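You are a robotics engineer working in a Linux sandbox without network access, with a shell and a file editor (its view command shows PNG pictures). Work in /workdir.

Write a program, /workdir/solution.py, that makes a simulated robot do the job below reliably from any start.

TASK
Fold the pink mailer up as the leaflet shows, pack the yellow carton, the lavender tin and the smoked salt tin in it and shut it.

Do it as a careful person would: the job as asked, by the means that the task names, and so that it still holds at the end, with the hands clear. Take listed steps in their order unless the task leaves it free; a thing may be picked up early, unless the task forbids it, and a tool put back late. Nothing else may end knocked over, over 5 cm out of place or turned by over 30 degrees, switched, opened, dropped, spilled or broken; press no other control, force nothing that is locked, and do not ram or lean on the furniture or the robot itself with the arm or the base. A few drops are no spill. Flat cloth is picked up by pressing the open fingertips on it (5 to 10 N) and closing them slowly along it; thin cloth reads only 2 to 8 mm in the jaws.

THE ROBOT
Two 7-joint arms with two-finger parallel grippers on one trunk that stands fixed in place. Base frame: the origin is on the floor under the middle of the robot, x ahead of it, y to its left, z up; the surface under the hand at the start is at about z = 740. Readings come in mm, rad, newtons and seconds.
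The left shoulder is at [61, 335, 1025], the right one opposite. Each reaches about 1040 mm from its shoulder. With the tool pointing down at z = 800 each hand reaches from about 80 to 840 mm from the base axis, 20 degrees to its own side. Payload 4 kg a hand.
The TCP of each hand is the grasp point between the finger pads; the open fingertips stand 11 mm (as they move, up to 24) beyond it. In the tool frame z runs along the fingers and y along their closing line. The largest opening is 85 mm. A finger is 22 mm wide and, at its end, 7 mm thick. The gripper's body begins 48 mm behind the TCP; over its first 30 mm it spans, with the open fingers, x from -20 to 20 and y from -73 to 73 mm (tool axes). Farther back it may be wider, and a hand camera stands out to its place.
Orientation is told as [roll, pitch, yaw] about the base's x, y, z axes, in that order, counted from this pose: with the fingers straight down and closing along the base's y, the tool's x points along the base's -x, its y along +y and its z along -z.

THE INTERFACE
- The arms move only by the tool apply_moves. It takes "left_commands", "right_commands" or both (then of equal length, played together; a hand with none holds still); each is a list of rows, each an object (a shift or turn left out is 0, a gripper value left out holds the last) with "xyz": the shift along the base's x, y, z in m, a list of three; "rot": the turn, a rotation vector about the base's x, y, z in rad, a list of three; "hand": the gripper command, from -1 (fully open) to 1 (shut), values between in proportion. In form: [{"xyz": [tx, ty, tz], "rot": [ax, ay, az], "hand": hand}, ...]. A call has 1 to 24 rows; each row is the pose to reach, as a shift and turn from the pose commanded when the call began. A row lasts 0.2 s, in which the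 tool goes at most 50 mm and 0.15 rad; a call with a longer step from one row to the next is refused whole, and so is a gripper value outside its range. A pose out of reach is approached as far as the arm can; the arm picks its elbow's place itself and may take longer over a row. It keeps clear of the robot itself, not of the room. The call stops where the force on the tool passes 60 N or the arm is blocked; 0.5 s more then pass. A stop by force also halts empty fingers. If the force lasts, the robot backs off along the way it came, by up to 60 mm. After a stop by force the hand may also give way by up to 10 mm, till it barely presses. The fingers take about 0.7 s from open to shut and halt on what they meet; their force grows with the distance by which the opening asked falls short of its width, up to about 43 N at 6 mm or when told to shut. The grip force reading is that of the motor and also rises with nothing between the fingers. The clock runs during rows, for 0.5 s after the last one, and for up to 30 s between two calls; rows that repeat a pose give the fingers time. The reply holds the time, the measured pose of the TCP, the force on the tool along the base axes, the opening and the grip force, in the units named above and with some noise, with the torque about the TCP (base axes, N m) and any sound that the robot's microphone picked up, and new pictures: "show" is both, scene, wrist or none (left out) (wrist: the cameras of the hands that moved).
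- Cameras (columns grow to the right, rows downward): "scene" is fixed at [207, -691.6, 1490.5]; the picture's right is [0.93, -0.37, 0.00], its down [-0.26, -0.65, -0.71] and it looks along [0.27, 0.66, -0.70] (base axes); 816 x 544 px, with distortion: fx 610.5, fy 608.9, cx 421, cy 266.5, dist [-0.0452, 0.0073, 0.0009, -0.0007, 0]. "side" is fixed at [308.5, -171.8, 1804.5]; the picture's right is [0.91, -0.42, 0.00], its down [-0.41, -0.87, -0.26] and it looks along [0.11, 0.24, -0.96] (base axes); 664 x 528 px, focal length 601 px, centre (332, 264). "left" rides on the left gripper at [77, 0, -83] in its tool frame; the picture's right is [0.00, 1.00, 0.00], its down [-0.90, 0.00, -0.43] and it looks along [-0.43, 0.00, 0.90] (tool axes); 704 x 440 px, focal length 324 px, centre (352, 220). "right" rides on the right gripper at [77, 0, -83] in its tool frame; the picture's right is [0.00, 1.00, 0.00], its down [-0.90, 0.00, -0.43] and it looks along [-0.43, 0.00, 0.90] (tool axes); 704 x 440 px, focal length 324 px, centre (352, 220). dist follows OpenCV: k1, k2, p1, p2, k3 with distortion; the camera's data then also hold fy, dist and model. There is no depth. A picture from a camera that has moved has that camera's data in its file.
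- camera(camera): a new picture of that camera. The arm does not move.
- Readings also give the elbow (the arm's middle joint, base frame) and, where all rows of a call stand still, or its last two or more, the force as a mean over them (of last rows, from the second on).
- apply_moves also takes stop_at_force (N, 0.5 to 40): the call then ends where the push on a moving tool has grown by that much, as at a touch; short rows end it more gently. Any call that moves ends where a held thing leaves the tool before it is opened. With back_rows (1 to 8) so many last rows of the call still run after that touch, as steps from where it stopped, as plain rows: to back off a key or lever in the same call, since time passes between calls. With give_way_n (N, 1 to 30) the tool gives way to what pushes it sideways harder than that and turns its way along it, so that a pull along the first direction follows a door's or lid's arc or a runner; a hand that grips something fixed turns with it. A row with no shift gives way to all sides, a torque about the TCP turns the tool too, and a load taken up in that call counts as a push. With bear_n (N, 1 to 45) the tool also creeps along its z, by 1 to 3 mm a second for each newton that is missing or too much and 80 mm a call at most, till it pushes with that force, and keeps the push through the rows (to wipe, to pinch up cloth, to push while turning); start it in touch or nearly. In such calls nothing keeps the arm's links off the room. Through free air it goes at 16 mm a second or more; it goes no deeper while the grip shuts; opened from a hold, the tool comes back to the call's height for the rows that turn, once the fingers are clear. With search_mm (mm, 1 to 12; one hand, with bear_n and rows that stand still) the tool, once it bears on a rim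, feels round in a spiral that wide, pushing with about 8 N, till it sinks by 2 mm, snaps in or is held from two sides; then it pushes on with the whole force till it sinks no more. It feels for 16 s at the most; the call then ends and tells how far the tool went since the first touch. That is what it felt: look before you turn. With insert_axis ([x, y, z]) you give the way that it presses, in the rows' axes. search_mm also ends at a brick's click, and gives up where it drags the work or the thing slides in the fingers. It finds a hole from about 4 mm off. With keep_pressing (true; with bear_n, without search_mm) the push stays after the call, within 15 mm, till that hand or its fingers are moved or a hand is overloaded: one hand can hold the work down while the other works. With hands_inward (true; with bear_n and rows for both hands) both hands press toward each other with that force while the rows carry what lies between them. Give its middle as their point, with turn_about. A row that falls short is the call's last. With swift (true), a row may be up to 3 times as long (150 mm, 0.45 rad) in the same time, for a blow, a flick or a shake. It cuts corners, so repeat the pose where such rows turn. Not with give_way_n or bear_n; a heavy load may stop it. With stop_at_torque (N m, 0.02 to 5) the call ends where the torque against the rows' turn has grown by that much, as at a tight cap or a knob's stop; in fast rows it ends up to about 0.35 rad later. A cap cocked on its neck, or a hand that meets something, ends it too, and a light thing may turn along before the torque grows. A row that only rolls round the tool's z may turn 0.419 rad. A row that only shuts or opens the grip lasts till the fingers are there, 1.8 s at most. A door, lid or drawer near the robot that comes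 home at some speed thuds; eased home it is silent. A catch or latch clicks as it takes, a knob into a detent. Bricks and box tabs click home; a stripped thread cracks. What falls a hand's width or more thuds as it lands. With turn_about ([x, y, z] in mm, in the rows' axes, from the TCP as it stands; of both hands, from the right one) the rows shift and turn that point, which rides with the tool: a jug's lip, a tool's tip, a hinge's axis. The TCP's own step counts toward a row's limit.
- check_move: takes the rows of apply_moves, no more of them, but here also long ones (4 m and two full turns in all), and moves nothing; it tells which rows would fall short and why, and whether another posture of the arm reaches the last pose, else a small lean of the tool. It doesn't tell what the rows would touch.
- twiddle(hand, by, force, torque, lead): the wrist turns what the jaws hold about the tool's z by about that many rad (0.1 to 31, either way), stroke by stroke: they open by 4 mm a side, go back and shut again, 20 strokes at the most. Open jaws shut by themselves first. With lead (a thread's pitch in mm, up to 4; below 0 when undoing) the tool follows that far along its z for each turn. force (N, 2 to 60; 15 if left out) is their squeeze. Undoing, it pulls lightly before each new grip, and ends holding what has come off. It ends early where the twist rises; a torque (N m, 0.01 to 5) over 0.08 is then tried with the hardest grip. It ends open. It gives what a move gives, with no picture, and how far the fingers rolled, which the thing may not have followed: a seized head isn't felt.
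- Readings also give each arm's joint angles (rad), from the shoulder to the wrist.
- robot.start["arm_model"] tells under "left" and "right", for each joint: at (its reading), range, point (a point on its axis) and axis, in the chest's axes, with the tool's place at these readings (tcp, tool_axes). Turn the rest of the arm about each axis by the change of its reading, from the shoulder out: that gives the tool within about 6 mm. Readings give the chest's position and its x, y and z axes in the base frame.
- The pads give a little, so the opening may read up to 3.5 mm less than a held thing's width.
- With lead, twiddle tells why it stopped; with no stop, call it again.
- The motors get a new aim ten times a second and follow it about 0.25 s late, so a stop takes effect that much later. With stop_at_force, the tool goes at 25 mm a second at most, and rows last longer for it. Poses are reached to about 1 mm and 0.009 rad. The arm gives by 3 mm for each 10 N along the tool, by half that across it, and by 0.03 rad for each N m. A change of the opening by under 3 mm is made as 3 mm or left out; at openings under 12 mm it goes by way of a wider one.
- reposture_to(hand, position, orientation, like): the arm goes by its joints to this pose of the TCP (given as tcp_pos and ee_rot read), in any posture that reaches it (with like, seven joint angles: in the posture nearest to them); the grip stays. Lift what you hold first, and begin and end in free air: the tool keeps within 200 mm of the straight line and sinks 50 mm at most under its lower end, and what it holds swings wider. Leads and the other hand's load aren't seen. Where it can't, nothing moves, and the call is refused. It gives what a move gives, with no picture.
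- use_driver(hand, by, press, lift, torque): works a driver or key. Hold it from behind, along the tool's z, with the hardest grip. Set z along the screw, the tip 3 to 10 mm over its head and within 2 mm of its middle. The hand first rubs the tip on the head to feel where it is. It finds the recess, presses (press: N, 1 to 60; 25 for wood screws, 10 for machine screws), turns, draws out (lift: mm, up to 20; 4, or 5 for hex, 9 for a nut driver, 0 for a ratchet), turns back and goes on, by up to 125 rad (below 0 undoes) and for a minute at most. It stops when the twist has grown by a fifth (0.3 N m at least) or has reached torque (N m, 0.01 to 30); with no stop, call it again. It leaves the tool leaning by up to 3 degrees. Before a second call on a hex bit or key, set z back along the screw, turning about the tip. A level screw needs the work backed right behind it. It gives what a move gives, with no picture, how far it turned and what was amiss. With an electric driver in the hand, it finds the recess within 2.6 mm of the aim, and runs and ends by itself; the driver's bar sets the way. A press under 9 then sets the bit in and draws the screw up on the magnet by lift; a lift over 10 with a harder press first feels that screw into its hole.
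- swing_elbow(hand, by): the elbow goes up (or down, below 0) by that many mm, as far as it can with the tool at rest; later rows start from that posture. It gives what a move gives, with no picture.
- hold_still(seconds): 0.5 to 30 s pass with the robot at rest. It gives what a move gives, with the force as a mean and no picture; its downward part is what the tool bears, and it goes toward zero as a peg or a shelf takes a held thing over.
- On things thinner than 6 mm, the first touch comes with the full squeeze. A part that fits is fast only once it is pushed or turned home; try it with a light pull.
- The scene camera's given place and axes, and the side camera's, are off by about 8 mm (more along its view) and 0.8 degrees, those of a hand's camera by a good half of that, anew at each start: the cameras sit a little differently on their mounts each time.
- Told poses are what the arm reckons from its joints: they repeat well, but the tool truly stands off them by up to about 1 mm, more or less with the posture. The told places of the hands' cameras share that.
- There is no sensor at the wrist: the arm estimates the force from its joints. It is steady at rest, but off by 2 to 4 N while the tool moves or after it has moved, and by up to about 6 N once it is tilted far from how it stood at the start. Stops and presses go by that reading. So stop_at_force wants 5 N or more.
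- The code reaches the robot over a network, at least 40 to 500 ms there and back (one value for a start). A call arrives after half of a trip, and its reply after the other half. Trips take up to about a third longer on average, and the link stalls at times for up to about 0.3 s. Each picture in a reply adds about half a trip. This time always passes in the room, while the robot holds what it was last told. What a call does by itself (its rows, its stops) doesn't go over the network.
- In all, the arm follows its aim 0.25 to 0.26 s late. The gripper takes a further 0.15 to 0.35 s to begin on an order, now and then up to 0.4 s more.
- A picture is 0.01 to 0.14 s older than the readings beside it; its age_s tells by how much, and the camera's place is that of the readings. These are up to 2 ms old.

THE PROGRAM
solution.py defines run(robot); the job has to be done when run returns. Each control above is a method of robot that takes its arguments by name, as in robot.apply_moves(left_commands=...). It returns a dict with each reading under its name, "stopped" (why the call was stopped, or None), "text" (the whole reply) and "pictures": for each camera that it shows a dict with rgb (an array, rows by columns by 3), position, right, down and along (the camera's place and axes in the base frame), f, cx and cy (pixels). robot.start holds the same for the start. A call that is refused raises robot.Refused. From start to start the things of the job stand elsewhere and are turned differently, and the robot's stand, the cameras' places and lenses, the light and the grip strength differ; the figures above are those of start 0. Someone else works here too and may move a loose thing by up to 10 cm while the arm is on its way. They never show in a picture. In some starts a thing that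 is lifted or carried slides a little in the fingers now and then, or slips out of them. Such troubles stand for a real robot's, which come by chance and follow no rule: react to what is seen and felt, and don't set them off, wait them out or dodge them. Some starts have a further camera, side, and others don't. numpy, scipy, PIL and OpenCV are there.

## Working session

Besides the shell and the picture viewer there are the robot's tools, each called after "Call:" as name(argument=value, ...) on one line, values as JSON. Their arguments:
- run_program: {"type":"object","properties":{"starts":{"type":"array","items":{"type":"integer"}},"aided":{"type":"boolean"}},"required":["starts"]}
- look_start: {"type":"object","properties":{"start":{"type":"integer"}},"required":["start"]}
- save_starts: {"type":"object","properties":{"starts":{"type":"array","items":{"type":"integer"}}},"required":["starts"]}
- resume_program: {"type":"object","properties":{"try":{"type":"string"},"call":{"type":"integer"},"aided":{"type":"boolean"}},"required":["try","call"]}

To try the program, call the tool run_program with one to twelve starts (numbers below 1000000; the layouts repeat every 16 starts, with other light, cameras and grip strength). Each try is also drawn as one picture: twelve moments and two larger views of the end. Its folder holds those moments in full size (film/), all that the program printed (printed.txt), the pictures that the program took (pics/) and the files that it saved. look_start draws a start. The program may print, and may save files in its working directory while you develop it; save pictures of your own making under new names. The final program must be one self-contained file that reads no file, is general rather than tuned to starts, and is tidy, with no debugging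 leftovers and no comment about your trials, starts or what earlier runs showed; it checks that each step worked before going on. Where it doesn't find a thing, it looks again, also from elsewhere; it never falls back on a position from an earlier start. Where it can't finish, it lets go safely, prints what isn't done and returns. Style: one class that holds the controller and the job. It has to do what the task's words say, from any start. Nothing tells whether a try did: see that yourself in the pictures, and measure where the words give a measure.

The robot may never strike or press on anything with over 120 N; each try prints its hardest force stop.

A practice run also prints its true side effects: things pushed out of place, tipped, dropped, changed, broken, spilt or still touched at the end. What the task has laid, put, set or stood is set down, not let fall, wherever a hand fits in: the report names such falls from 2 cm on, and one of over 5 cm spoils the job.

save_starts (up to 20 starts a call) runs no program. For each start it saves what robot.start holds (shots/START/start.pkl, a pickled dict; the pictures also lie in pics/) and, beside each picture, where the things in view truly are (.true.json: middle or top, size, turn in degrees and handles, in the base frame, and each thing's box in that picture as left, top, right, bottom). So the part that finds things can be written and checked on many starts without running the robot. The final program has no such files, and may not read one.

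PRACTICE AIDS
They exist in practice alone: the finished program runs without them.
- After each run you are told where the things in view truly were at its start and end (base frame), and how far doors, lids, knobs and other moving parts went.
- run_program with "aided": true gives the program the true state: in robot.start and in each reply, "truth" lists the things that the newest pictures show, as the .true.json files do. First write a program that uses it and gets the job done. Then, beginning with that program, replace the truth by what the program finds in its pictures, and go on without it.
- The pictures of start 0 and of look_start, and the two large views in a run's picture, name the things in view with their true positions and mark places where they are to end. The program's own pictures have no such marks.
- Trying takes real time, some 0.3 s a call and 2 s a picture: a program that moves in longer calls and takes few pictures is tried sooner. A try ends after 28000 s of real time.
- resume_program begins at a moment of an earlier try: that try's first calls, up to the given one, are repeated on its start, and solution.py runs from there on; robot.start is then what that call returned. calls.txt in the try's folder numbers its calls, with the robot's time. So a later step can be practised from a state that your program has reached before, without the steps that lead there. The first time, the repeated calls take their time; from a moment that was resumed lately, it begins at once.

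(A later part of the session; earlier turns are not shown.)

```bash
cd /workdir; cat p0.py p1.py
```

```text
"""Fold the pink mailer, pack the yellow carton and the two tins in it and shut it.

Lengths are in mm, angles in degrees.  Fingertip places are told in the mailer's frame: the origin is
on the table under the middle of its floor, X runs to the right along the front wall, Y toward the
back wall and the lid, Z up.  The mailer is followed with a model of hinged panels that is fitted to
the pictures of the hand cameras.
"""
import re
from contextlib import suppress

import cv2
import numpy as np
from scipy.spatial.transform import Rotation

TABLE = 740.0
BOARD = 3.0
EX, EY, EZ = np.eye(3)
TOOL_DOWN = np.diag([-1.0, 1.0, -1.0])
SIDES = {'left': -1, 'right': 1}
OTHER = {'left': 'right', 'right': 'left'}
SHOULDER = {hand: np.array([60.0, -330.0 * s, 1025.0]) for hand, s in SIDES.items()}
POSE = ('x', 'y', 'yaw')
ITEMS = ('yellow carton', 'lavender tin', 'smoked salt tin')
EAR_FOLDED = 72.0
# How far a hand camera may sit off its mount (shift, turn) and the hand off its told place (shift).
MOUNT = {(hand, k): spread for hand in SIDES for k, spread in enumerate([5] * 3 + [0.5] * 3 + [0.6] * 3)}


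def unit(v):
    v = np.asarray(v, float)
    return v / np.linalg.norm(v)


def turn(axis, angle):
    """Rotation matrix about a unit axis."""
    return cv2.Rodrigues(np.asarray(axis, float) * np.radians(angle))[0]


def polar(angle):
    return np.array([np.cos(np.radians(angle)), np.sin(np.radians(angle))])


def wrap(angle, period=360.0):
    return (angle + period / 2) % period - period / 2


def tip_length(opening):
    """How far the fingertips stand beyond the TCP at this opening."""
    return np.sqrt(57.5 ** 2 - (opening / 2 - 5.7) ** 2) - 33.4


def lean(toward, angle, camera):
    """Tool axes with the wrist leaning toward one level direction and the camera facing another."""
    z = -np.array([*(unit(toward) * polar(angle)[1]), polar(angle)[0]])
    x = np.array([*camera, 0.0])
    x = unit(x - z * (x @ z))
    return np.column_stack([x, np.cross(z, x), z])


def upright(camera):
    """Tool axes with the fingers straight down and the camera facing a level direction."""
    return lean((1, 0), 0, camera)


def split_axes(axes, side):
    """Tool axes as a tilt (two values) and a heading of the camera that stays within the wrist's travel."""
    across = np.cross(-EZ, axes[:, 2])
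    tilt = across * np.arctan2(np.linalg.norm(across), -axes[2, 2]) / max(np.linalg.norm(across), 1e-9)
    camera = cv2.Rodrigues(-tilt)[0] @ axes[:, 0]
    heading = np.degrees(np.arctan2(camera[1], camera[0]))
    return np.array([*np.degrees(tilt[:2]), wrap(heading - 45 * side) + 45 * side])


def join_axes(angles):
    return cv2.Rodrigues(np.radians([*angles[:2], 0]))[0] @ turn(EZ, angles[2] + 180) @ TOOL_DOWN


def side_point(side, outer, top, inner, along):
    """A point on the outside of an inner side wall, this far from its fold, at these three fold angles."""
    x, z = ((88, 1.5) + 61 * polar(outer) + 6.5 * polar(outer + top) + along * polar(outer + top + inner)
            + 1.5 * polar(outer + top + inner - 90))
    return np.array([side * x, 0, z])


def lid_point(lid, along, tuck=0.0, down=0.0):
    """Y and Z of a point on the outside of the lid or, with tuck and down, of its tuck flap."""
    return (54, 62.5) + along * polar(90 + lid) + down * polar(90 + lid + tuck) + 1.5 * polar(lid + tuck)


def blank_panels():
    """The flat blank: name -> (parent, point on the hinge, hinge axis, convex outline)."""
    panels = {
        'floor': (None, (0, 0), (1, 0), [(-88, -54), (88, -54), (88, 54), (-88, 54)]),
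        'front': ('floor', (0, -54), (-1, 0), [(-85, -115), (85, -115), (85, -54), (-85, -54)]),
        'back': ('floor', (0, 54), (1, 0), [(-85, 54), (85, 54), (85, 115), (-85, 115)]),
        'lid': ('back', (0, 115), (1, 0), [(-77.5, 115), (77.5, 115), (77.5, 219.5), (-77.5, 219.5)]),
        'tuck': ('lid', (0, 219.5), (1, 0), [(-72.5, 219.5), (72.5, 219.5), (72.5, 258), (66.3, 268.6), (55.5, 274.5),
                                             (-55.5, 274.5), (-66.3, 268.6), (-72.5, 258)])}
    for side, s in SIDES.items():
        for name, parent, outline in (
                ('front ear', 'front', [(85, -113), (109.5, -112), (135, -97), (135, -57.5), (85, -57.5)]),
                ('back ear', 'back', [(85, 57.5), (135, 57.5), (135, 97), (109.5, 112), (85, 113)]),
                ('outer', 'floor', [(88, -55.5), (149.2, -55.5), (149.2, 55.5), (88, 55.5)]),
                ('top', side + ' outer', [(149.2, -51.3), (156, -51.3), (156, 51.3), (149.2, 51.3)]),
                ('inner', side + ' top', [(156, -51.3), (215.5, -48.7), (215.5, 48.7), (156, 51.3)]),
                ('wing', 'lid', [(77.5, 117), (90, 120), (101, 126.7), (111.3, 137), (121.5, 150), (129.3, 162),
                                 (129.3, 195.3), (77.5, 213.3)])):
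            panels[side + ' ' + name] = (parent, (s * outline[0][0], 0), (0, -s),
                                         [(s * x, y) for x, y in outline][::s])
    return {name: (parent, np.array([*point, BOARD / 2]), np.array([*axis, 0.0]), np.array(outline, float))
            for name, (parent, point, axis, outline) in panels.items()}


PANELS = blank_panels()
FOLDS = tuple(PANELS)[1:]


def panel_shapes():
    """Per panel its corners, its bounding planes and which of these are pink (faces and folds, but not
    cut edges); and points along all edges as rows of panel index, place and direction."""
    corners = np.zeros((len(PANELS), 16, 3))
    planes = np.zeros((len(PANELS), 10, 4), np.float32)
    pink = np.ones((len(PANELS), 10), bool)
    samples = []
    for i, (name, (_, _, _, outline)) in enumerate(PANELS.items()):
        hinges = [(point[:2], axis[:2]) for child, (parent, point, axis, _) in PANELS.items()
                  if parent and name in (child, parent)]
        corners[i] = [(*outline[k % len(outline)], z) for k in range(8) for z in (0, BOARD)]
        planes[i] = (0, 0, -1, 0)
        planes[i, 9] = (0, 0, 1, BOARD)
        for k, (a, b) in enumerate(zip(outline, np.roll(outline, -1, 0))):
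            along = unit(b - a)
            normal = np.array([along[1], -along[0]])
            planes[i, k] = (*normal, 0, normal @ a)
            pink[i, k] = any(abs(normal @ axis) < 0.01 and abs(normal @ (a - point)) < 1 for point, axis in hinges)
            count = int(np.linalg.norm(b - a) / 7) + 1
            samples += [(i, *(a + (b - a) * (j + 0.5) / count), z, *along, 0)
                        for j in range(count) for z in (0, BOARD)]
    return corners, planes, pink, np.array(samples)


CORNERS, PLANES, PLANE_IS_PINK, EDGE_POINTS = panel_shapes()


def panel_frames(model):
    """Rotations and shifts that take the panels from the flat blank to their places in the base frame."""
    frames = {'floor': (turn(EZ, model['yaw']), np.array([model['x'], model['y'], TABLE]))}
    for name in FOLDS:
        parent, point, axis, _ = PANELS[name]
        rot, shift = frames[parent]
        fold = turn(axis, model[name])
        frames[name] = rot @ fold, shift + rot @ (point - fold @ point)
    return np.array([f[0] for f in frames.values()]), np.array([f[1] for f in frames.values()])


def panel_corners(model):
    rots, shifts = panel_frames(model)
    return CORNERS @ rots.transpose(0, 2, 1) + shifts[:, None]


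def cast_rays(origin, rays, frames):
    """Where each ray first meets the mailer, in ray lengths, and whether it is pink there."""
    rots, shifts = frames
    normals = PLANES[..., :3] @ rots.transpose(0, 2, 1)
    room = (PLANES[..., 3] - np.einsum('pkj,pj->pk', normals, origin - shifts)).astype(np.float32)
    slope = normals.astype(np.float32) @ rays.T.astype(np.float32) + np.float32(1e-9)
    reach = room[..., None] / slope
    entry = np.where(slope < 0, reach, -np.inf)
    first = entry.max(1)
    first[(first <= 0) | (first > np.where(slope > 0, reach, np.inf).min(1))] = np.inf
    panel, ray = first.argmin(0), np.arange(len(rays))
    depth = first[panel, ray]
    return depth, np.isfinite(depth) & PLANE_IS_PINK[panel, entry[panel, :, ray].argmax(1)]


def clip_convex(points, heights):
    """Points that span the part of a convex body above a plane, from its points' heights over that plane."""
    above = heights > 0
    share = heights[above, None] / (heights[above, None] - heights[~above])
    cuts = points[above, None] + share[..., None] * (points[~above] - points[above, None])
    return np.vstack([points[above], cuts.reshape(-1, 3)])


def rectangle(length, width):
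    return np.array([(-1, -1), (1, -1), (1, 1), (-1, 1)]) * (length / 2, width / 2)


CIRCLE = np.array([polar(a) for a in range(0, 360, 10)])
# Per thing: outlines from above, height, period of its yaw, ranges of log(red / green) and log(blue / green).
THINGS = {
    'blank': ([panel[3] for panel in PANELS.values()], BOARD, 360, (0.16, 1.2), (-0.3, 0.2)),
    'tray': ([rectangle(150, 260)], 8, 180, (0.4, 1.3), (-1.6, -0.33)),
    'yellow carton': ([rectangle(80, 36)], 22, 180, (-0.03, 0.33), (-3.0, -0.55)),
    'lavender tin': ([CIRCLE * 23.5], 25, 1, (0.22, 1.2), (0.2, 2.0)),
    'smoked salt tin': ([CIRCLE * 23.5], 25, 1, (-2.0, -0.09), (-1.0, 0.1))}


class MailerJob:
    """Arm control, vision and the steps of the job."""

    def __init__(self, robot):
        self.robot = robot
        self.reply = robot.start
        self.room_cameras = [name for name in robot.start['pictures'] if name not in SIDES]
        self.model = dict.fromkeys(POSE + FOLDS + tuple(MOUNT), 0.0)
        self.loose = set()      # folds that are free to spring, and so are measured at each look
        self.locked = set()     # side walls that have clicked home
        self.load = None        # the item in the right hand, with the waypoint at which it was gripped
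        self.slipped = set()    # items that have fallen from the fingers
        self.tray = None        # place and yaw
        self.items = {}         # name -> last known place and yaw
        self.span = None        # x range of the table that the flat blank has shown to be free
        self.clicks = 0         # heard since the work on the present side wall began
        self.aim = {}           # hand -> commanded TCP, tool axes and opening
        for hand in SIDES:
            self.aim[hand] = (*self.tool_pose(hand), min(self.reply[hand + '_opening'], 85.0))

    # ---------------------------------------------------------------- vision

    def picture(self, name):
        self.take(self.robot.camera(camera=name))
        return self.make_view(name, self.reply['pictures'][name])

    def room_pictures(self):
        return [self.picture(name) for name in self.room_cameras]

    def make_view(self, name, picture):
        """A picture with its white-balanced colours, how pink each pixel is and what the arms hide."""
        smooth = cv2.GaussianBlur(np.float32(picture['rgb']), (0, 0), 0.7)
        logs = np.log(smooth + 12)
        red, blue = logs[..., 0] - logs[..., 1], logs[..., 2] - logs[..., 1]
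        grey = (abs(red) < 0.16) & (abs(blue) < 0.16) & (logs[..., 1] > 4.6)
        if grey.mean() > 0.03:
            red, blue = red - np.median(red[grey]), blue - np.median(blue[grey])
        pink = np.clip((red + 0.6 * np.minimum(blue, 0)) / 0.28, 0, 1)
        pink *= np.clip((blue + 0.42) / 0.12, 0, 1) * np.clip((0.3 - blue) / 0.12, 0, 1)
        view = dict(name=name, smooth=smooth, red=red, blue=blue, pink=pink,
                    position=np.array(picture['position'], float),
                    axes=np.array([picture['right'], picture['down'], picture['along']], float),
                    focal=picture['f'], centre=np.array([picture['cx'], picture['cy']], float))
        hidden = np.zeros(pink.shape, np.uint8)
        position, axes = self.camera_pose(view, self.model)
        for part in self.arm_parts():
            shown = clip_convex(part, (part - position) @ axes[2] - 25)
            if len(shown):
                cv2.fillConvexPoly(hidden, cv2.convexHull(self.project(view, shown, self.model).astype(np.int32)), 1)
        view['hidden'] = cv2.dilate(hidden & (pink < 0.6), np.ones((7, 7))).astype(bool)
        vote = np.where(view['hidden'], 0, np.clip(4 * pink - 2, -1, 1)).astype(np.float32)
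        view['votes'] = cv2.resize(vote, None, fx=0.25, fy=0.25, interpolation=cv2.INTER_AREA)
        return view

    def arm_parts(self):
        """Convex bodies, as points, that cover the grippers and the arms."""
        ball = np.array([(*(np.cos(b) * polar(a)), np.sin(b)) for a in range(0, 360, 45) for b in (-1.1, 0, 1.1)])
        parts = []
        for hand in SIDES:
            tcp, axes = self.tool_pose(hand)
            half = self.reply[hand + '_opening'] / 2
            tip = tip_length(2 * half) + 2
            pieces = [[(40, 96, -24, 24, -122, -84)], [(30, 75, -45, 45, -182, -134)], [(-58, 0, -20, 20, -126, -84)],
                      [(-22, 22, -64, 64, -85, -48)]]
            for s in (-1, 1):
                pieces += [[(-13, 13, s * (half - 2), s * (half + 15), tip - 44, tip)],
                           [(-20, 20, s * (half - 2), s * (half + 30), tip - 52, tip - 40),
                            (-20, 20, s * 10, s * (64 + half / 4), -70, -55)]]
            parts += [tcp + np.array([(x, y, z) for box in piece for x in box[:2] for y in box[2:4] for z in box[4:]])
                      @ axes.T for piece in pieces]
            joints = tcp - 120 * axes[:, 2], tcp - 310 * axes[:, 2], self.reply[hand + '_elbow'], SHOULDER[hand]
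            radii = (42, 56, 60, 62)
            parts += [np.vstack([ball * radii[k] + joints[k], ball * radii[k + 1] + joints[k + 1]]) for k in range(3)]
        return parts

    @staticmethod
    def camera_pose(view, model):
        """A camera's place and axes, set right by what the model knows of its mount."""
        if view['name'] not in SIDES:
            return view['position'], view['axes']
        mount = np.array([model[view['name'], k] for k in range(9)])
        return (view['position'] + mount[:3] @ view['axes'] + mount[6:],
                cv2.Rodrigues(np.radians(mount[3:6]))[0] @ view['axes'])

    def project(self, view, points, model):
        position, axes = self.camera_pose(view, model)
        p = (points - position) @ axes.T
        return view['centre'] + view['focal'] * p[..., :2] / np.maximum(p[..., 2:], 10.0)

    def rays(self, view, pixels, model):
        """The camera's place, and rays through the pixels that are 1 long in the line of sight."""
        position, axes = self.camera_pose(view, model)
        flat = (np.atleast_2d(pixels) - view['centre']) / view['focal']
        return position, flat @ axes[:2] + axes[2]

    def sample(self, view, image, points):
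        """An image's values where a two-dimensional array of points shows in it; 0 outside."""
        return cv2.remap(np.float32(image), np.float32(self.project(view, points, self.model)), None, cv2.INTER_LINEAR)

    def overlap(self, views, model):
        """How much more pink than not pink the model's silhouette covers."""
        corners, total = panel_corners(model), 0.0
        for view in views:
            mask = np.zeros(view['votes'].shape, np.uint8)
            for panel in (self.project(view, corners, model) - 1.5) * 4:
                cv2.fillConvexPoly(mask, cv2.convexHull(panel.astype(np.int32)), 1, cv2.LINE_8, 4)
            total += view['votes'][mask > 0].sum()
        return total

    def match_silhouette(self, views, model, steps, rounds=4):
        """Pattern search for the best overlap; steps holds the first step of each free value."""
        best = self.overlap(views, model)
        for scale in 0.5 ** np.arange(rounds):
            for _ in range(12):
                before = best
                for key, step in steps.items():
                    for change in (step * scale, -step * scale):
                        trial = {**model, key: model[key] + change}
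                        score = self.overlap(views, trial)
                        if score > best + 1:
                            model, best = trial, score
                            break
                if best == before:
                    break
        return model, best

    def find_edges(self, view, model, radius):
        """Edge points of the model that should show as a step from pink to not pink, each with the step
        found near it: rows of EDGE_POINTS, pixels found, outward normals, strengths and shifts."""
        frames = panel_frames(model)
        index = EDGE_POINTS[:, 0].astype(int)
        points = np.einsum('nij,nj->ni', frames[0][index], EDGE_POINTS[:, 1:4]) + frames[1][index]
        pixels = self.project(view, points, model)
        along = self.project(view, points + np.einsum('nij,nj->ni', frames[0][index], EDGE_POINTS[:, 4:]), model)
        along -= pixels
        position, axes = self.camera_pose(view, model)
        depth = (points - position) @ axes[2]
        size = np.array(view['pink'].shape[::-1])
        rows = np.flatnonzero((depth > 40) & (pixels > 5).all(1) & (pixels < size - 6).all(1))
        rows = rows[~view['hidden'][tuple(pixels[rows].round().astype(int).T[::-1])]]
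        rows = rows[cast_rays(*self.rays(view, pixels[rows], model), frames)[0] > depth[rows] - 0.5]
        along = along[rows] / np.maximum(np.linalg.norm(along[rows], axis=1, keepdims=True), 1e-6)
        normals = along[:, ::-1] * (1, -1)
        ahead, behind = (cast_rays(*self.rays(view, pixels[rows] + s * normals, model), frames)[1] for s in (2, -2))
        step = ahead != behind
        rows, along, normals = rows[step], along[step], (normals * np.where(behind, 1, -1)[:, None])[step]
        if not len(rows):
            return rows, along, normals, np.zeros(0), np.zeros(0)
        offsets = np.arange(-radius - 3.0, radius + 4.0)
        grid = pixels[rows, None] + offsets[:, None] * normals[:, None]
        profile = sum(cv2.remap(view['pink'], np.float32(grid + s * along[:, None]), None, cv2.INTER_LINEAR,
                                borderMode=cv2.BORDER_REPLICATE) for s in (-2, 0, 2)) / 3
        fall = (profile[:, :-4] + profile[:, 1:-3] - profile[:, 3:-1] - profile[:, 4:]) / 2
        peak = (fall * np.exp(-(offsets[2:-2] / radius) ** 2 / 2))[:, 1:-1].argmax(1) + 1
        left, strength, right = (fall[np.arange(len(rows)), peak + k] for k in (-1, 0, 1))
        shift = offsets[peak + 2] + np.clip((right - left) / np.maximum(4 * strength - 2 * (left + right), 1e-3), -1, 1)
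        return rows, pixels[rows] + shift[:, None] * normals, normals, strength, shift

    def edge_support(self, views, model, radius=4):
        """Which panel each expected edge point belongs to, and how well it was found (0 to 1)."""
        found = [self.find_edges(view, model, radius) for view in views]
        rows, strength, shift = (np.concatenate([f[k] for f in found]) for k in (0, 3, 4))
        return EDGE_POINTS[rows, 0], np.clip(strength / 0.35, 0, 1) * np.exp(-(shift / radius) ** 2)

    def match_edges(self, views, model, spread, radii=(12, 8, 5, 3, 3)):
        """Robust fit of the model to the edges; spread tells how far each free value may be off."""
        keys = list(spread)
        start = np.array([model[key] for key in keys])
        weight = 1 / np.array([spread[key] for key in keys], float)
        for radius in radii:
            found = [self.find_edges(view, model, radius) for view in views]

            def misfit(trial):
                rots, shifts = panel_frames(trial)
                errors = []
                for view, (rows, pixels, normals, _, _) in zip(views, found):
                    index = EDGE_POINTS[rows, 0].astype(int)
                    points = np.einsum('nij,nj->ni', rots[index], EDGE_POINTS[rows, 1:4]) + shifts[index]
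                    errors.append(((self.project(view, points, trial) - pixels) * normals).sum(1))
                return np.concatenate(errors)

            error = misfit(model)
            slopes = np.column_stack([(misfit({**model, key: model[key] + 0.05}) - error) / 0.05 for key in keys])
            trust = np.clip((np.concatenate([f[3] for f in found]) - 0.15) / 0.3, 0, 1) / 4
            now = np.array([model[key] for key in keys])
            change = np.zeros(len(keys))
            for width in np.array([1, 0.6, 0.4, 0.3, 0.3]) * radius:
                weighted = slopes.T * trust / (1 + ((error + slopes @ change) / width) ** 2) ** 2
                change = -np.linalg.solve(weighted @ slopes + np.diag(weight ** 2),
                                          weighted @ error + weight ** 2 * (now - start))
            model = {**model, **dict(zip(keys, now + change))}
        return model

    def scan_fold(self, views, model, name, low, high):
        """The angle of one fold, within a range, that suits the edges and the silhouette best."""
        def score(angle):
            trial = {**model, name: angle}
            return (self.edge_support(views, trial, 6)[1] - 0.45).sum() + self.overlap(views, trial) / 40
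        swing = abs(panel_corners({**model, name: model[name] + 1}) - panel_corners(model)).max()
        step = min(6 / swing, 7)
        best = max(np.arange(low, high + step / 2, step), key=score)
        return {**model, name: max(best + np.array([-1, 0, 1]) * step / 3, key=score)}

    def colour_mask(self, view, name):
        """Where a thing's colour shows; the gaps that labels and glare leave in a convex thing are filled."""
        red, blue = THINGS[name][3:]
        mask = (red[0] < view['red']) & (view['red'] < red[1]) & (blue[0] < view['blue']) & (view['blue'] < blue[1])
        mask = cv2.morphologyEx(np.uint8(mask), cv2.MORPH_CLOSE, np.ones((3, 3)))
        if 'carton' in name:
            # The edge of the green tin against the orange tray blurs into yellow.
            mask[cv2.dilate(self.colour_mask(view, 'smoked salt tin'), np.ones((7, 7))) > 0] = 0
        if name != 'blank':
            for contour in cv2.findContours(mask, cv2.RETR_EXTERNAL, cv2.CHAIN_APPROX_SIMPLE)[0]:
                cv2.fillConvexPoly(mask, cv2.convexHull(contour), 1)
        if 'lavender' in name:
            # From straight above only a thin, pale rim shows; its round label tells it from cloth of that tint.
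            contours, links = cv2.findContours(np.uint8(view['blue'] > 0.12), cv2.RETR_CCOMP, cv2.CHAIN_APPROX_SIMPLE)
            for k, hole in enumerate(contours):
                disc = np.pi * cv2.minEnclosingCircle(hole)[1] ** 2
                if links[0, k, 3] >= 0 and cv2.contourArea(hole) > max(0.75 * disc, 300):
                    cv2.fillPoly(mask, [hole], 1)
        return mask

    def rough_place(self, views, name, near=None):
        """Place and yaw at which a thing's colour fills its outline best, seen from above, on the whole table
        or near a place; None if nowhere."""
        outlines, height, period = THINGS[name][:3]
        cell = 4.0
        low, high = ((60, -700), (1000, 760)) if near is None else (near[:2] - 220, near[:2] + 220)
        x, y = np.meshgrid(np.arange(low[0], high[0], cell), np.arange(low[1], high[1], cell))
        level = np.dstack([x, y, np.full_like(x, TABLE + min(height, 21))])
        votes, seen = 0, 1e-3
        for view in views:
            weight = self.sample(view, ~view['hidden'], level) * (3 if view['name'] in SIDES else 1)
            votes = votes + weight * (2.5 * self.sample(view, self.colour_mask(view, name), level) - 0.5)
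            seen = seen + weight
        votes = np.clip(votes / seen, -0.5, 1)
        half = int(max(np.linalg.norm(outline, axis=1).max() for outline in outlines) / cell) + 7
        best, best_score = None, 0.45
        for yaw in range(0, period, 5):
            inside = np.zeros((2 * half + 1, 2 * half + 1), np.float32)
            for outline in outlines:
                corners = outline @ turn(EZ, yaw)[:2, :2].T / cell + half
                cv2.fillConvexPoly(inside, np.int32(corners.round()), 1)
            around = cv2.dilate(inside, np.ones((11, 11))) - cv2.dilate(inside, np.ones((3, 3)))
            scores = cv2.filter2D(votes, -1, inside / inside.sum() - around / around.sum(),
                                  borderType=cv2.BORDER_CONSTANT)
            at = np.unravel_index(scores.argmax(), scores.shape)
            if scores[at] > best_score:
                best, best_score = np.array([x[at], y[at], wrap(yaw)]), scores[at]
        return best

    def trace_top(self, view, name, rough):
        """Exact place and yaw of an item from the rim of its top face, and the share of the rim that shows."""
        top, mask = self.ground(rough) + THINGS[name][1], self.colour_mask(view, name)

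        def rim(shape):
            """Points and normals of the rim; shape is the carton's yaw, or the radius of a tin or its label."""
            if 'tin' in name:
                return CIRCLE * shape, CIRCLE
            points = [((x, 18 * s), (0, s)) for x in range(-36, 37, 8) for s in (-1, 1)]
            points += [((40 * s, y), (s, 0)) for y in range(-14, 15, 4) for s in (-1, 1)]
            return (np.array(points) @ turn(EZ, shape)[:2, :2].T).transpose(1, 0, 2)

        place, shape = rough[:2], 21.5 if 'tin' in name else rough[2]
        for step, count, gap in ((2.0, 8, 2.0), (0.8, 3, 1.2), (0.25, 3, 1.0)):
            steps = np.arange(-count, count + 1) * step
            places = place + np.array([(x, y) for x in steps for y in steps])
            trials = []
            for trial in np.unique(np.clip(shape + steps / 2, 19, 23.5)) if 'tin' in name else shape + steps * 2:
                points, normals = rim(trial)
                inner, outer = (np.insert(places[:, None] + points + s * normals, 2, top, axis=2) for s in (-gap, gap))
                change = self.sample(view, view['smooth'], inner) - self.sample(view, view['smooth'], outer)
                shown = self.sample(view, ~view['hidden'], outer) > 0.99
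                contrast = np.sqrt(np.linalg.norm(change, axis=2)) * shown
                scores = (contrast * (1 + 2 * self.sample(view, mask, inner))).mean(1)
                k = scores.argmax()
                trials.append((scores[k], trial, places[k], (contrast[k] > 4).mean()))
            _, shape, place, clear = max(trials, key=lambda t: t[0])
        return np.array([*place, shape]), clear

    def tin_stance(self, views, name):
        """The place of a tin and the way that its label faces (up, down or level) that suit the views best."""
        tints = [view['blue'] if 'lavender' in name else -view['red'] for view in views]
        votes = [np.sign(tint - 0.14) * ~view['hidden'] for view, tint in zip(views, tints)]

        def score(stance):
            place, facing = stance
            middle = np.array([*place, self.ground(place) + 23.5 - 11 * abs(facing[2])])
            rim, total = CIRCLE @ np.linalg.svd([facing])[2][1:], 0.0
            body = middle + np.vstack([23.5 * rim + 12.5 * s * facing for s in (-1, 1)])
            for view, vote in zip(views, votes):
                outline, label = (np.int32(self.project(view, points, self.model).round())
                                  for points in (body, middle + 21 * rim + 12.5 * facing))
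                mask = cv2.fillConvexPoly(np.zeros(vote.shape, np.uint8), cv2.convexHull(outline), 1)
                if (view['position'] - middle) @ facing > 12.5:
                    cv2.fillConvexPoly(mask, label, 0)
                total += vote[mask > 0].sum()
            return total

        places = [self.items[name][:2] + (x, y) for x in range(-15, 16, 3) for y in range(-15, 16, 3)]
        facings = [EZ, -EZ] + [np.array([*polar(heading), 0]) for heading in range(0, 360, 15)]
        return max(((place, facing) for place in places for facing in facings), key=score)
```

```bash
cd /workdir; cat p2.py p4.py
```

```text
    def ground(self, place):
        """Height of what an item stands on at this place: the mailer's floor, the tray or the table."""
        if self.in_mailer(place):
            return TABLE + BOARD
        return TABLE + (4 if self.tray_gap(place[:2]) < 0 else 0)

    def in_mailer(self, place):
        return bool((abs(self.to_mailer(place)) < (80, 52)).all())

    def to_mailer(self, place):
        return (np.asarray(place)[:2] - (self.model['x'], self.model['y'])) @ turn(EZ, self.model['yaw'])[:2, :2]

    def tray_gap(self, points):
        """Least distance of level points from the tray's rim, below 0 within it."""
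        outside = abs((np.atleast_2d(points) - self.tray[:2]) @ turn(EZ, self.tray[2])[:2, :2]) - (75, 130)
        return (np.linalg.norm(np.maximum(outside, 0), axis=1) + np.minimum(outside.max(1), 0)).min()

    def fit_mailer(self, views, model, folds):
        """The model fitted to the views, and how well it suits them (0 to 1); folds gives the ranges of the
        folds that may have changed a lot."""
        for rough in (True, False, False) if folds else (True,):
            for name in sorted(folds, key=FOLDS.index):
                model = self.scan_fold(views, model, name, *folds[name])
            if rough:
                model = self.match_silhouette(views, model, dict(x=6, y=6, yaw=2), 3)[0]
            model = self.match_edges(views, model, dict(x=20, y=20, yaw=8, **dict.fromkeys(sorted(self.loose), 5)))
        support = self.edge_support(views, model)[1]
        return model, support.sum() / max(len(support), 60)

    def look(self, *hands, folds=None):
        """Brings the model up to date with new pictures; False if they don't show the mailer as expected."""
        self.loose |= set(folds or ())
        views = [self.picture(hand) for hand in hands]
        model, support = self.fit_mailer(views, self.model, folds or {})
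        if support < 0.7:
            wide = {name: (self.model[name] - 42, self.model[name] + 42) for name in self.loose}
            model, support = max((model, support), self.fit_mailer(views, self.model, {**wide, **(folds or {})}),
                                 key=lambda fit: fit[1])
        if support < 0.45:
            return False
        self.model = model
        return True

    def confirm(self, hand, folds=None):
        """A last look by the hand that is about to work on the mailer, which has to lie where it was."""
        before = self.model
        if not self.look(hand, folds=folds) or np.linalg.norm(self.to_mailer((before['x'], before['y']))) > 12:
            raise RuntimeError('the mailer is not where it was')

    def inspect(self, folds=None):
        """Looks at the mailer with both hands; if it has gone, finds it from higher up and looks again."""
        for height in (0, 230, 280):
            if height:
                self.go(**{hand: self.lookout(hand, height) for hand in SIDES}, hold=1)
                views = [self.picture(hand) for hand in SIDES] + self.room_pictures()
                starts = [{**self.model, 'x': self.model['x'] + x, 'y': self.model['y'] + y}
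                          for x in (-80, 0, 80) for y in (-80, 0, 80)]
                found = [self.match_silhouette(views, start, dict(x=24, y=24, yaw=12)) for start in starts]
                self.model = max(found, key=lambda f: f[1])[0]
            self.go(**{hand: self.lookout(hand) for hand in SIDES}, hold=1)
            self.keep_posture()
            self.resync()
            if self.look(*SIDES, folds=folds):
                return
        raise RuntimeError('the mailer cannot be made out')

    # ---------------------------------------------------------------- motion

    def take(self, reply):
        self.reply = {**self.reply, **reply}
        self.clicks += sum(line.count('click') for line in reply['text'].splitlines() if line.startswith('heard'))

    def tool_pose(self, hand):
        """The measured TCP and tool axes in the base frame."""
        offset = [self.model[hand, k] for k in (6, 7, 8)]
        return (np.array(self.reply[hand + '_tcp_pos']) + offset,
                Rotation.from_euler('xyz', self.reply[hand + '_ee_rot']).as_matrix() @ TOOL_DOWN)

    def resync(self, hands=SIDES):
        for hand in hands:
            self.aim[hand] = (*self.tool_pose(hand), self.aim[hand][2])

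    def gap(self, hand):
        return self.reply[hand + '_opening']

    def push(self, hand):
        return np.linalg.norm(self.reply[hand + '_contact_force'])

    @staticmethod
    def in_base(tip, axes, opening=0.0):
        """A waypoint (TCP, tool axes, opening) from the middle of the fingertips, its height over the table."""
        return np.array(tip, float) + TABLE * EZ - axes[:, 2] * tip_length(opening), axes, opening

    def at(self, tip, axes, opening=0.0):
        """A waypoint from fingertips and tool axes in the mailer's frame."""
        yaw = turn(EZ, self.model['yaw'])
        return self.in_base(yaw @ tip + (self.model['x'], self.model['y'], 0), yaw @ axes, opening)

    def touch(self, point, direction, axes, opening=0.0):
        """The waypoint at which the fingertip corner that leads in a direction is at a point."""
        corners = np.array([(x, s * (opening / 2 + y), z) for x in (-11, 11) for s in (-1, 1)
                            for y, z in ((4, 0), (13, -8))]) @ axes.T
        lead = corners @ direction
        return self.at(point - corners[lead > lead.max() - 0.05].mean(0), axes, opening)

    def lookout(self, hand, height=150):
        """The waypoint from which a hand's camera looks straight down on its half of the mailer."""
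        s, (x, y) = SIDES[hand], np.clip((self.model['x'], self.model['y']), (280, 60), (540, 380))
        return self.in_base((x - 15, y - 150 * s, height), lean((0, -s), 25, (0, s)), 30)

    def round_lid(self, waypoint):
        """The right hand's way to a waypoint; it passes the standing lid and its flat wing well to the side."""
        ends = self.aim['right'], waypoint
        x, y = np.transpose([self.to_mailer(end[0]) for end in ends])
        if y[0] * y[1] > 0 and x.min() > 150:
            return [waypoint]
        shifts = np.outer(np.maximum(260 - x, 0), turn(EZ, self.model['yaw']) @ EX)
        return [(tcp + shift, axes, opening) for (tcp, axes, opening), shift in zip(ends, shifts)] + [waypoint]

    @staticmethod
    def stretch(hand, waypoint):
        """Distance of the wrist from the shoulder at a waypoint."""
        return np.linalg.norm(waypoint[0] - 310 * waypoint[1][:, 2] - SHOULDER[hand])

    def plan_rows(self, ways, step):
        """Rows along the hands' waypoints, leg by leg in step with each other, and the leg of each row."""
        rows, legs = {hand: [] for hand in ways}, []
        for leg in range(max(map(len, ways.values()))):
            ends, count = {}, 1
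            for hand, way in ways.items():
                ends[hand] = [np.array([*tcp, *split_axes(axes, SIDES[hand]), opening]) for tcp, axes, opening
                              in ((rows[hand] or [self.aim[hand]])[-1], way[min(leg, len(way) - 1)])]
                turns = Rotation.from_matrix([join_axes(p[3:6]) for p in np.linspace(*ends[hand], 9)])
                swing = 8 * (turns[1:] * turns[:-1].inv()).magnitude().max()
                count = max(count, np.linalg.norm(ends[hand][1][:3] - ends[hand][0][:3]) / step, swing / 0.145)
            count = int(np.ceil(count - 1e-6))
            legs += [leg] * count
            for hand in ways:
                rows[hand] += [(p[:3], join_axes(p[3:6]), p[6]) for p in np.linspace(*ends[hand], count + 1)[1:]]
        return rows, legs

    def go(self, step=45.0, hold=0, feel=None, **ways):
        """Moves the hands (left=, right=) through a waypoint or a list of them, at step mm a row at most,
        and rests there for hold rows.  With feel, meeting that force on the way is an error."""
        ways = {hand: way if isinstance(way, list) else [way] for hand, way in ways.items()}
        rows, legs = self.plan_rows(ways, step)
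        legs += legs[-1:] * hold
        for first in range(0, len(legs), 24):
            chunk = {hand: (rows[hand] + rows[hand][-1:] * hold)[first:first + 24] for hand in ways}
            options = dict(stop_at_force=feel) if feel else {}
            self.take(self.robot.apply_moves(**options, **{hand + '_commands': [
                dict(xyz=((tcp - self.aim[hand][0]) / 1000).tolist(), hand=1 - round(float(opening), 1) / 42.5,
                     rot=Rotation.from_matrix(axes @ self.aim[hand][1].T).as_rotvec().tolist())
                for tcp, axes, opening in chunk[hand]] for hand in ways}))
            stopped = self.reply['stopped']
            row = re.search(r'row (\d+)', stopped or '')
            done = min(int(row.group(1)), len(legs) - first) if row else 0
            self.aim.update({hand: chunk[hand][done - 1] for hand in ways})
            rest = {hand: ways.get(hand, [self.aim[hand]]) for hand in SIDES}
            if stopped:
                self.resync()
                if self.load or 'left the tool' not in stopped:
                    raise RuntimeError(stopped)
                # Such a stop also comes when fingers leave the card they press on; it takes both hands' push.
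                leg = legs[max(first + done - 2, 0)]
                return self.go(step, hold, feel, **{hand: way[min(leg, len(way) - 1):] for hand, way in rest.items()})
            short = [hand for hand in ways if hand + ' hand out of reach' in self.reply['text'] and self.push(hand) < 8
                     and np.linalg.norm(self.tool_pose(hand)[0] - self.aim[hand][0]) > 2.5]
            self.resync(short)
            if short and first + 24 < len(legs):
                leg = legs[first + 24]
                return self.go(step, hold, feel, **{hand: way[min(leg, len(way) - 1):] for hand, way in ways.items()})

    def wait(self, seconds):
        self.take(self.robot.hold_still(seconds=seconds))

    def press(self, hand, waypoint, least=8.0):
        """Presses on the card with a holding hand and checks that it bears."""
        self.go(step=11, hold=1, **{hand: waypoint})
        if self.push(hand) < least:
            raise RuntimeError('the %s hand does not hold the mailer down' % hand)

    def bear_down(self, hand, way):
        """Presses on through waypoints, giving the creases time to yield wherever the push grows high."""
        for waypoint in way:
            for _ in range(4):
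                if self.push(hand) > 42:
                    self.wait(2)
            self.go(hold=1, **{hand: waypoint})

    def withdraw(self):
        """Puts a held item back, lets go, backs out along the fingers and lifts both hands over the mailer's sides."""
        self.resync()
        if self.load:
            (name, source), self.load = self.load, None
            tcp, axes, opening = self.aim['right']
            high = max(tcp[2], TABLE + 110)
            if self.gap('right') < opening + 3:
                self.items[name] = np.array([*tcp[:2], 0])
                self.slipped.add(name)
            else:
                with suppress(RuntimeError):
                    self.go(right=(np.array([*tcp[:2], high]), axes, opening), step=30)
                    self.go(right=self.round_lid((np.array([*source[0][:2], high]), *source[1:])), step=30)
                    self.go(right=(source[0] + 15 * EZ, *source[1:]), step=30)
                    self.go(right=source, step=6, hold=1)
        for hand in SIDES:
            for backing in (70, 0):
                self.resync()
                tcp, axes, opening = self.aim[hand]
                opening = min(max(opening, self.gap(hand)) + 16, 85)
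                back = tcp - backing * axes[:, 2]
                high = np.array([*back[:2], max(back[2], TABLE + 260)])
                with suppress(RuntimeError):
                    self.go(step=30, **{hand: [(point, axes, opening) for point in (tcp, tcp, tcp, back, high)]})
                    break
        with suppress(RuntimeError):
            self.go(**{hand: self.lookout(hand, 250) for hand in SIDES})

    # ---------------------------------------------------------------- packing

    def grasp_axes(self, name):
        """Tool axes for an item: upright across the carton's ends, or leaning so that a tin can go in by the lid."""
        place = self.items[name]
        if 'carton' in name:
            too_far = self.stretch('right', self.in_base((*place[:2], 110), TOOL_DOWN)) - 715
            return lean(SHOULDER['right'][:2] - place[:2], np.clip(too_far / 5.4, 0, 9),
                        polar(wrap(place[2] - 15, 180) + 105))

        def cost(heading):
            axes = lean(polar(heading), 21, polar(heading))
            reach = self.stretch('right', self.in_base((*place[:2], 16), axes, 62))
            fingers = place[:2] + np.outer((-38, 38), axes[:2, 1])
            room = min(np.linalg.norm(fingers - self.items[other][:2], axis=1).min()
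                       for other in ITEMS if other != name)
            return abs(heading - 180) / 10 + max(280 - reach, reach - 705, 0) + 3 * max(42 - room, 0)

        heading = min(range(20, 211, 10), key=cost)
        return lean(polar(heading), 21, polar(heading))

    def spot_item(self, name, hand='right'):
        """Measures an item in a new picture of a hand's camera; False if it doesn't show clearly."""
        view = self.picture(hand)
        rough = self.rough_place([view], name, self.items[name])
        if rough is None:
            return False
        guesses = [guess for guess in (rough, self.items[name]) if np.linalg.norm(guess[:2] - rough[:2]) < 40]
        place, clear = max((self.trace_top(view, name, guess) for guess in guesses), key=lambda trace: trace[1])
        self.items[name] = place if clear > 0.7 else rough
        return clear > 0.7

    def search_item(self, name):
        """Looks for an item from higher up, round its last place and the tray, and with the room's cameras."""
        for x, y in (self.items[name][:2], self.tray[:2], (450, 100), (450, -300)):
            self.go(right=self.in_base((np.clip(x, 350, 600), y - 100, 250), lean((0, -1), 25, (0, 1)), 62), hold=1)
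            views = [self.picture(hand) for hand in SIDES]
            for looks in (views, views[1:], self.room_pictures()):
                place = self.rough_place(looks, name, np.array([x, y]))
                if place is not None:
                    self.items[name] = place
                    return
        raise RuntimeError('the %s was not found' % name)

    def lay_flat(self, name):
        """If a tin has landed on its rim, takes it by its faces and tilts it over onto its bottom."""
        for _ in range(2):
            self.search_item(name)
            views = [self.picture('right')]
            for axes in (self.grasp_axes(name), lean((0, -1), 21, (0, -1))):
                self.go(right=self.round_lid(self.in_base((*self.items[name][:2], 110), axes, 62)), hold=1)
                views.append(self.picture('right'))
            place, facing = self.tin_stance(views, name)
            if facing[2]:
                return
            s = 1 if facing[0] > 0 else -1
            foot = np.array([*place, self.ground(place) - TABLE])
            across, turned = upright(s * np.cross(EZ, facing)[:2]), upright((-s, 0))

            def tilted(angle, opening, up=37):
                tilt = turn(EX, angle)
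                return self.in_base(foot + (0, -12.5, 2) + tilt @ (0, 12.5, up), tilt @ turned, opening)

            self.go(right=[self.in_base(foot + z * EZ, across, 50) for z in (110, 60)])
            self.go(right=self.in_base(foot + 37 * EZ, across, 50), step=10, feel=12)
            self.go(right=self.in_base(foot + 37 * EZ, across, 18), hold=3)
            if self.gap('right') < 21:
                raise RuntimeError('the %s is not in the fingers' % name)
            self.go(right=[self.in_base(foot + 44 * EZ, across, 18), tilted(0, 18, 42)] + [
                tilted(angle, 18) for angle in (15, 30, 40, 50)])
            self.go(right=[tilted(50, 40)] * 3 + [tilted(50, 40, 60), tilted(30, 40, 120)], step=10)

    def pick(self, name):
        """Comes down on an item, measuring it again at each height, and grips it.  Gives the height of the
        fingertips over the item's bottom."""
        wide, narrow, held, height = (85, 72, 76, 9) if 'carton' in name else (62, 40, 43, 12)
        z, low, axes = 110, 42, self.grasp_axes(name)
        for _ in range(10):
            aimed = self.items[name]
            if self.in_mailer(aimed):
                raise RuntimeError('the %s already lies in the mailer' % name)
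            self.go(right=self.round_lid(self.in_base((*aimed[:2], z), axes, wide)), hold=1)
            seen = self.spot_item(name)
            moved = np.linalg.norm(self.items[name][:2] - aimed[:2])
            if seen and z <= low and moved < 6 and (self.grasp_axes(name)[:, 1] @ axes[:, 1]) ** 2 > 0.97:
                break
            if not seen and moved < 6:
                self.search_item(name)
            if not seen and z == low:
                low += 17
            z, axes = low if seen and moved < 30 else 110, self.grasp_axes(name)
        else:
            raise RuntimeError('the %s cannot be made out' % name)
        axes = self.grasp_axes(name) if 'carton' in name else axes
        (x, y, _), z = self.items[name], max(self.ground(self.items[name]) - TABLE + height, 13)
        self.go(right=self.in_base((x, y, 38), axes, wide))
        self.go(right=self.in_base((x, y, z), axes, wide), step=10, feel=12)
        self.go(right=self.in_base((x, y, z), axes, narrow), hold=3)
        if self.gap('right') < held:
            raise RuntimeError('the %s is not in the fingers' % name)
        self.load = name, self.aim['right']
        height = z - (self.ground(self.items[name]) - TABLE)
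        self.go(right=self.in_base((x, y, height + 38), axes, narrow), step=15)
        return height

    def pack(self, name):
        """Sets the carton down along the front wall, or a tin in the free room behind it."""
        carton = 'carton' in name
        second = name == ITEMS[2] and self.to_mailer(self.items[ITEMS[1]])[0] < 0
        home, beside = self.model, self.to_mailer(self.items[name])[0]
        room = 215 - beside if name in self.slipped and 0 < beside < 205 else 0
        if room:
            # The item has fallen too close by for the open fingers; the mailer is drawn away till it is picked up.
            self.grip_side('left', -25)
            self.slide_by_wall({**home, 'y': home['y'] + room})
        if name in self.slipped and not carton:
            self.lay_flat(name)
        height = self.pick(name)
        x, y, lane, free = (0, -24, -24, 85) if carton else (19 if second else -19, 23, 19, 52)
        axes, grip, gap = lean((0, -1), 0 if carton else 21, (0, -1)), self.aim['right'][2], self.gap('right')

        def spot(x, y, z, opening=grip):
            return self.at((x, y, height + z), axes, opening)

        self.go(right=self.round_lid(spot(185 + room, -24, 38)), step=35)
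        if room:
            self.slide_by_wall(home)
            self.load = name, spot(185, -24, 3)
            self.free_side('left', -25)
            self.go(left=self.lookout('left'), hold=1)
        self.confirm('left')
        self.go(right=[spot(135, lane, 75), spot(x, lane, 75)], step=35)
        if self.gap('right') < gap - 3:
            raise RuntimeError('the %s slipped out of the fingers' % name)
        self.go(right=[spot(x, y - 2 + 4 * carton, 38), spot(x, y, 14)], step=20)
        self.go(right=spot(x, y, 2.5), step=6, hold=1)
        self.load, self.items[name] = None, np.array([*spot(x, y, 0)[0][:2], self.model['yaw']])
        self.go(right=[spot(x, y, 2.5, free)] * 3 + [spot(x, y, 26, free)], step=25)
        self.go(right=[spot(x, min(y, 0), 80, free), self.at((130, -40, 135), axes, 30)])

    def packed(self, name):
        """Whether an item is seen to lie in the mailer."""
        if not self.spot_item(name, 'left' if self.to_mailer(self.items[name])[0] < -10 else 'right'):
            self.search_item(name)
        return self.in_mailer(self.items[name])

    def tin_is_aside(self):
        return self.packed(ITEMS[1]) and abs(self.to_mailer(self.items[ITEMS[1]])[0]) > 40

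    def push_tin_aside(self):
        """Pushes the first tin toward the nearer side wall, to make room for the second."""
        x, y = self.to_mailer(self.items[ITEMS[1]])
        if abs(x) > 40:
            return
        s, y, axes = np.sign(x), np.clip(y, 0, 25), lean((0, -1), 21, (0, -1))
        start, end = x - 42 * s, 11 * s
        self.go(right=[self.at(p, axes) for p in ((130, -40, 135), (start, 0, 92), (start, y, 38))])
        self.go(right=self.at((start, y, 13), axes), step=10, feel=12)
        self.go(right=self.at((end, y, 13), axes), step=12, hold=1)
        self.go(right=[self.at(p, axes) for p in ((0, y, 38), (10, 0, 92), (130, -40, 135))])

    # ---------------------------------------------------------------- wings, tuck flap and lid

    def by_lid(self, hand, x, before, along, opening):
        """The waypoint, from the side, with the front fingertip this far before the standing lid and along it."""
        s, tilt = SIDES[hand], turn(EX, self.lid_angle())
        return self.at((0, 54, 62.5) + tilt @ (s * x, opening / 2 - before, along),
                       tilt @ lean((s, 0), 70, (-s, 0)), opening)

    def lid_angle(self):
        """How far the lid leans forward from upright."""
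        return self.model['back'] - 90 + self.model['lid']

    def fold_wing(self, hand):
        """Swings a wing round with one open finger and pinches it flat on the lid, so that it springs back
        to square.  The other hand holds its own side wall."""
        def swing(angle):
            x, before = 36 * polar(angle)
            return self.by_lid(hand, 77.5 + x, before, 52, 54)

        s, name = SIDES[hand], hand + ' wing'
        if hand == 'left':
            self.grip_side('right', -25)
        else:
            self.hold_rim()
        self.confirm(hand)
        shutting = [self.by_lid(hand, x, before, 52, opening) for x, before, opening in ((50, 24, 44), (43, 12, 22))]
        self.go(**{hand: [self.by_lid(hand, 175, -27, 85, 54), self.by_lid(hand, 105, -27, 52, 54)]})
        pinched = self.by_lid(hand, 42, 8, 52, 13)
        self.go(hold=2, **{hand: [swing(a) for a in range(-30, 121, 15)] + shutting + [pinched]})
        if self.model[name] > 60:
            self.wait(3)
        self.go(step=25, **{hand: shutting[::-1] + [swing(a) for a in (120, 105, 90, 75)] + [
            self.by_lid(hand, 130, 25, 65, 54), self.by_lid(hand, 175, 25, 90, 54)]})
        self.model[name] = 89.0
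        if hand == 'left':
            self.free_side('right', -25)
        else:
            self.free_rim()

    def fold_tuck(self):
        """The right hand holds the lid by its flat wing; a left finger bends the tuck flap well past square."""
        axes = lean((-1, 0), 10, (-1, 0))

        def finger(angle, radius=36.0):
            z, y = radius * polar(angle)
            return self.at((0, 54 - y, 166.5 + z), axes)

        self.go(right=[self.by_lid('right', 165, 18, 85, 36), self.by_lid('right', 64, 18, 58, 36)],
                left=[self.at((-190, 60, 240), lean((-1, 0), 20, (0.3, 1))), self.at((-150, 85, 250), axes),
                      self.at((-40, 85, 250), axes)])
        self.model['lid'] -= self.lid_angle()
        self.go(right=self.by_lid('right', 64, 0, 58, 0), hold=3)
        if not 1 < self.gap('right') < 9:
            raise RuntimeError('the lid is not in the fingers')
        way = [self.at((0, 85, 240), axes), finger(-45, 44)] + [finger(a) for a in range(-22, 119, 20)]
        self.go(left=way, step=25, hold=2)
        way = [finger(a) for a in (100, 80, 60, 40)] + [self.at((-20, 20, 225), axes), self.at((-170, 0, 225), axes)]
        self.go(left=way, step=35)
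        self.model['tuck'] = 64.0
        self.go(right=[self.by_lid('right', 64, 18, 58, 36)] * 3 + [self.by_lid('right', 175, 18, 85, 54)])

    def shut_lid(self):
        """One finger leads the lid down while the other bends the tuck flap in behind the front wall."""
        def jaws(back, front):
            y, z = front - back
            fingers = unit((0, -z, y))
            return self.at((35, *(back + front) / 2), np.column_stack([-EX, np.cross(fingers, -EX), fingers]),
                           min(np.hypot(y, z), 85))

        def behind(point, opening=85.0):
            return jaws(point, point - (opening, 0))

        self.hold_rim()
        self.confirm('right')
        rest = lid_point(self.lid_angle(), 88) + (12, 0)
        self.go(right=[self.at((150, 20, 225), lean((1, 0), 25, (-1, 0)), 85), behind(np.array([rest[0], 225]))])
        if self.lid_angle() < 66:
            # The lid goes down till the front finger can pass over the end of the tuck flap, onto its face.
            lowest = np.clip(125 - self.model['tuck'], 58, 70)
            way = [lid_point(a, 88) for a in np.linspace(self.lid_angle(), lowest, 6)]
            self.go(right=[behind(point) for point in [rest] + way], step=25, hold=1)
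            self.go(right=behind(way[-1], 37), step=4, hold=2)
            way = [jaws(lid_point(a, 68), lid_point(a, 104, 114, 24)) for a in (52, 58, 64, 70, 76)]
            self.go(right=way[0], step=6, hold=1)
            if self.gap('right') > 46:
                raise RuntimeError('the tuck flap has caught on a finger')
            self.go(right=way[1:], hold=1)
        self.go(right=behind(lid_point(80, 68), 58), hold=2)
        self.go(right=[behind(lid_point(a, 68), 58) for a in (85, 90, 94, 98)], hold=2)
        self.go(right=[behind(lid_point(90, 68) + (0, z), 58) for z in (5, 25, 90)])
        self.model.update(lid=90.0, tuck=90.0)
        self.free_rim()

    # ---------------------------------------------------------------- the job

    def attempt(self, what, action, done, folds=None):
        """Does a step and looks at the result, till done() holds; folds gives the ranges that it may change."""
        for _ in range(4):
            try:
                self.slide_back()
                action()
            except RuntimeError as error:
                print('%s: %s' % (what, error))
                self.withdraw()
            self.inspect(folds)
            if done():
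                return
        raise RuntimeError(what + ' did not work')

    def fold(self, what, action, least, **others):
        """Attempts a step till the folds in least stand at these angles or more."""
        self.attempt(what, action, lambda: all(self.model[name] >= angle for name, angle in least.items()),
                     {**{name: (0, angle + 42) for name, angle in least.items()}, **others})

    def fold_box(self):
        self.fold('raising the front wall', self.raise_front, {'front': 55})
        self.fold('raising the back wall', self.raise_back, {'back': 28}, front=(30, 100))
        for wall, action, least in (('back', self.set_back, 88), ('front', self.set_front, 82)):
            self.fold('setting the %s wall' % wall, action, {wall: least},
                      **{'%s %s ear' % (side, wall): (-63, 0) for side in SIDES})
        for side in ('right', 'left'):
            self.fold('folding the %s ears' % side, lambda: self.fold_ears(side),
                      dict.fromkeys((side + ' front ear', side + ' back ear'), EAR_FOLDED),
                      front=(70, 105), back=(70, 105))
        for side in ('right', 'left'):
            self.clicks = 0
            self.attempt('folding the %s wall' % side, lambda: self.fold_side(side),
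                         lambda: side in self.locked and self.model[side + ' outer'] > 80, {side + ' outer': (20, 97)})
            self.loose -= {name for name in FOLDS if name.startswith(side) and 'wing' not in name}
            self.model.update({side + part: 90.0 for part in (' outer', ' top', ' inner')})
        self.loose.clear()
        self.model.update(front=90.0, back=90.0)

    def pack_box(self):
        for name in ITEMS:
            self.attempt('packing the ' + name, lambda: self.pack(name), lambda: self.packed(name))
            if name == ITEMS[1]:
                self.attempt('making room for the second tin', self.push_tin_aside, self.tin_is_aside)

    def shut_box(self):
        self.fold('folding the left wing', lambda: self.fold_wing('left'), {'left wing': 82}, lid=(-14, 28))
        self.fold('folding the tuck flap', self.fold_tuck, {'tuck': 52}, lid=(-14, 28))
        self.fold('folding the right wing', lambda: self.fold_wing('right'), {'right wing': 82}, lid=(-14, 28))
        self.fold('shutting the lid', self.shut_lid, {'lid': 84}, lid=(0, 91), tuck=(42, 98))

    def run(self):
        steps = [('finding the things', self.survey), ('folding the mailer', self.fold_box),
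                 ('packing it', self.pack_box), ('shutting it', self.shut_box)]
        try:
            while steps:
                steps[0][1]()
                steps.pop(0)
            print('The mailer is folded, packed and shut.')
        except (RuntimeError, ValueError, self.robot.Refused) as error:
            print('Not done: %s (%s).' % (', '.join(name for name, _ in steps), error))
            self.withdraw()


def run(robot):
    MailerJob(robot).run()
```

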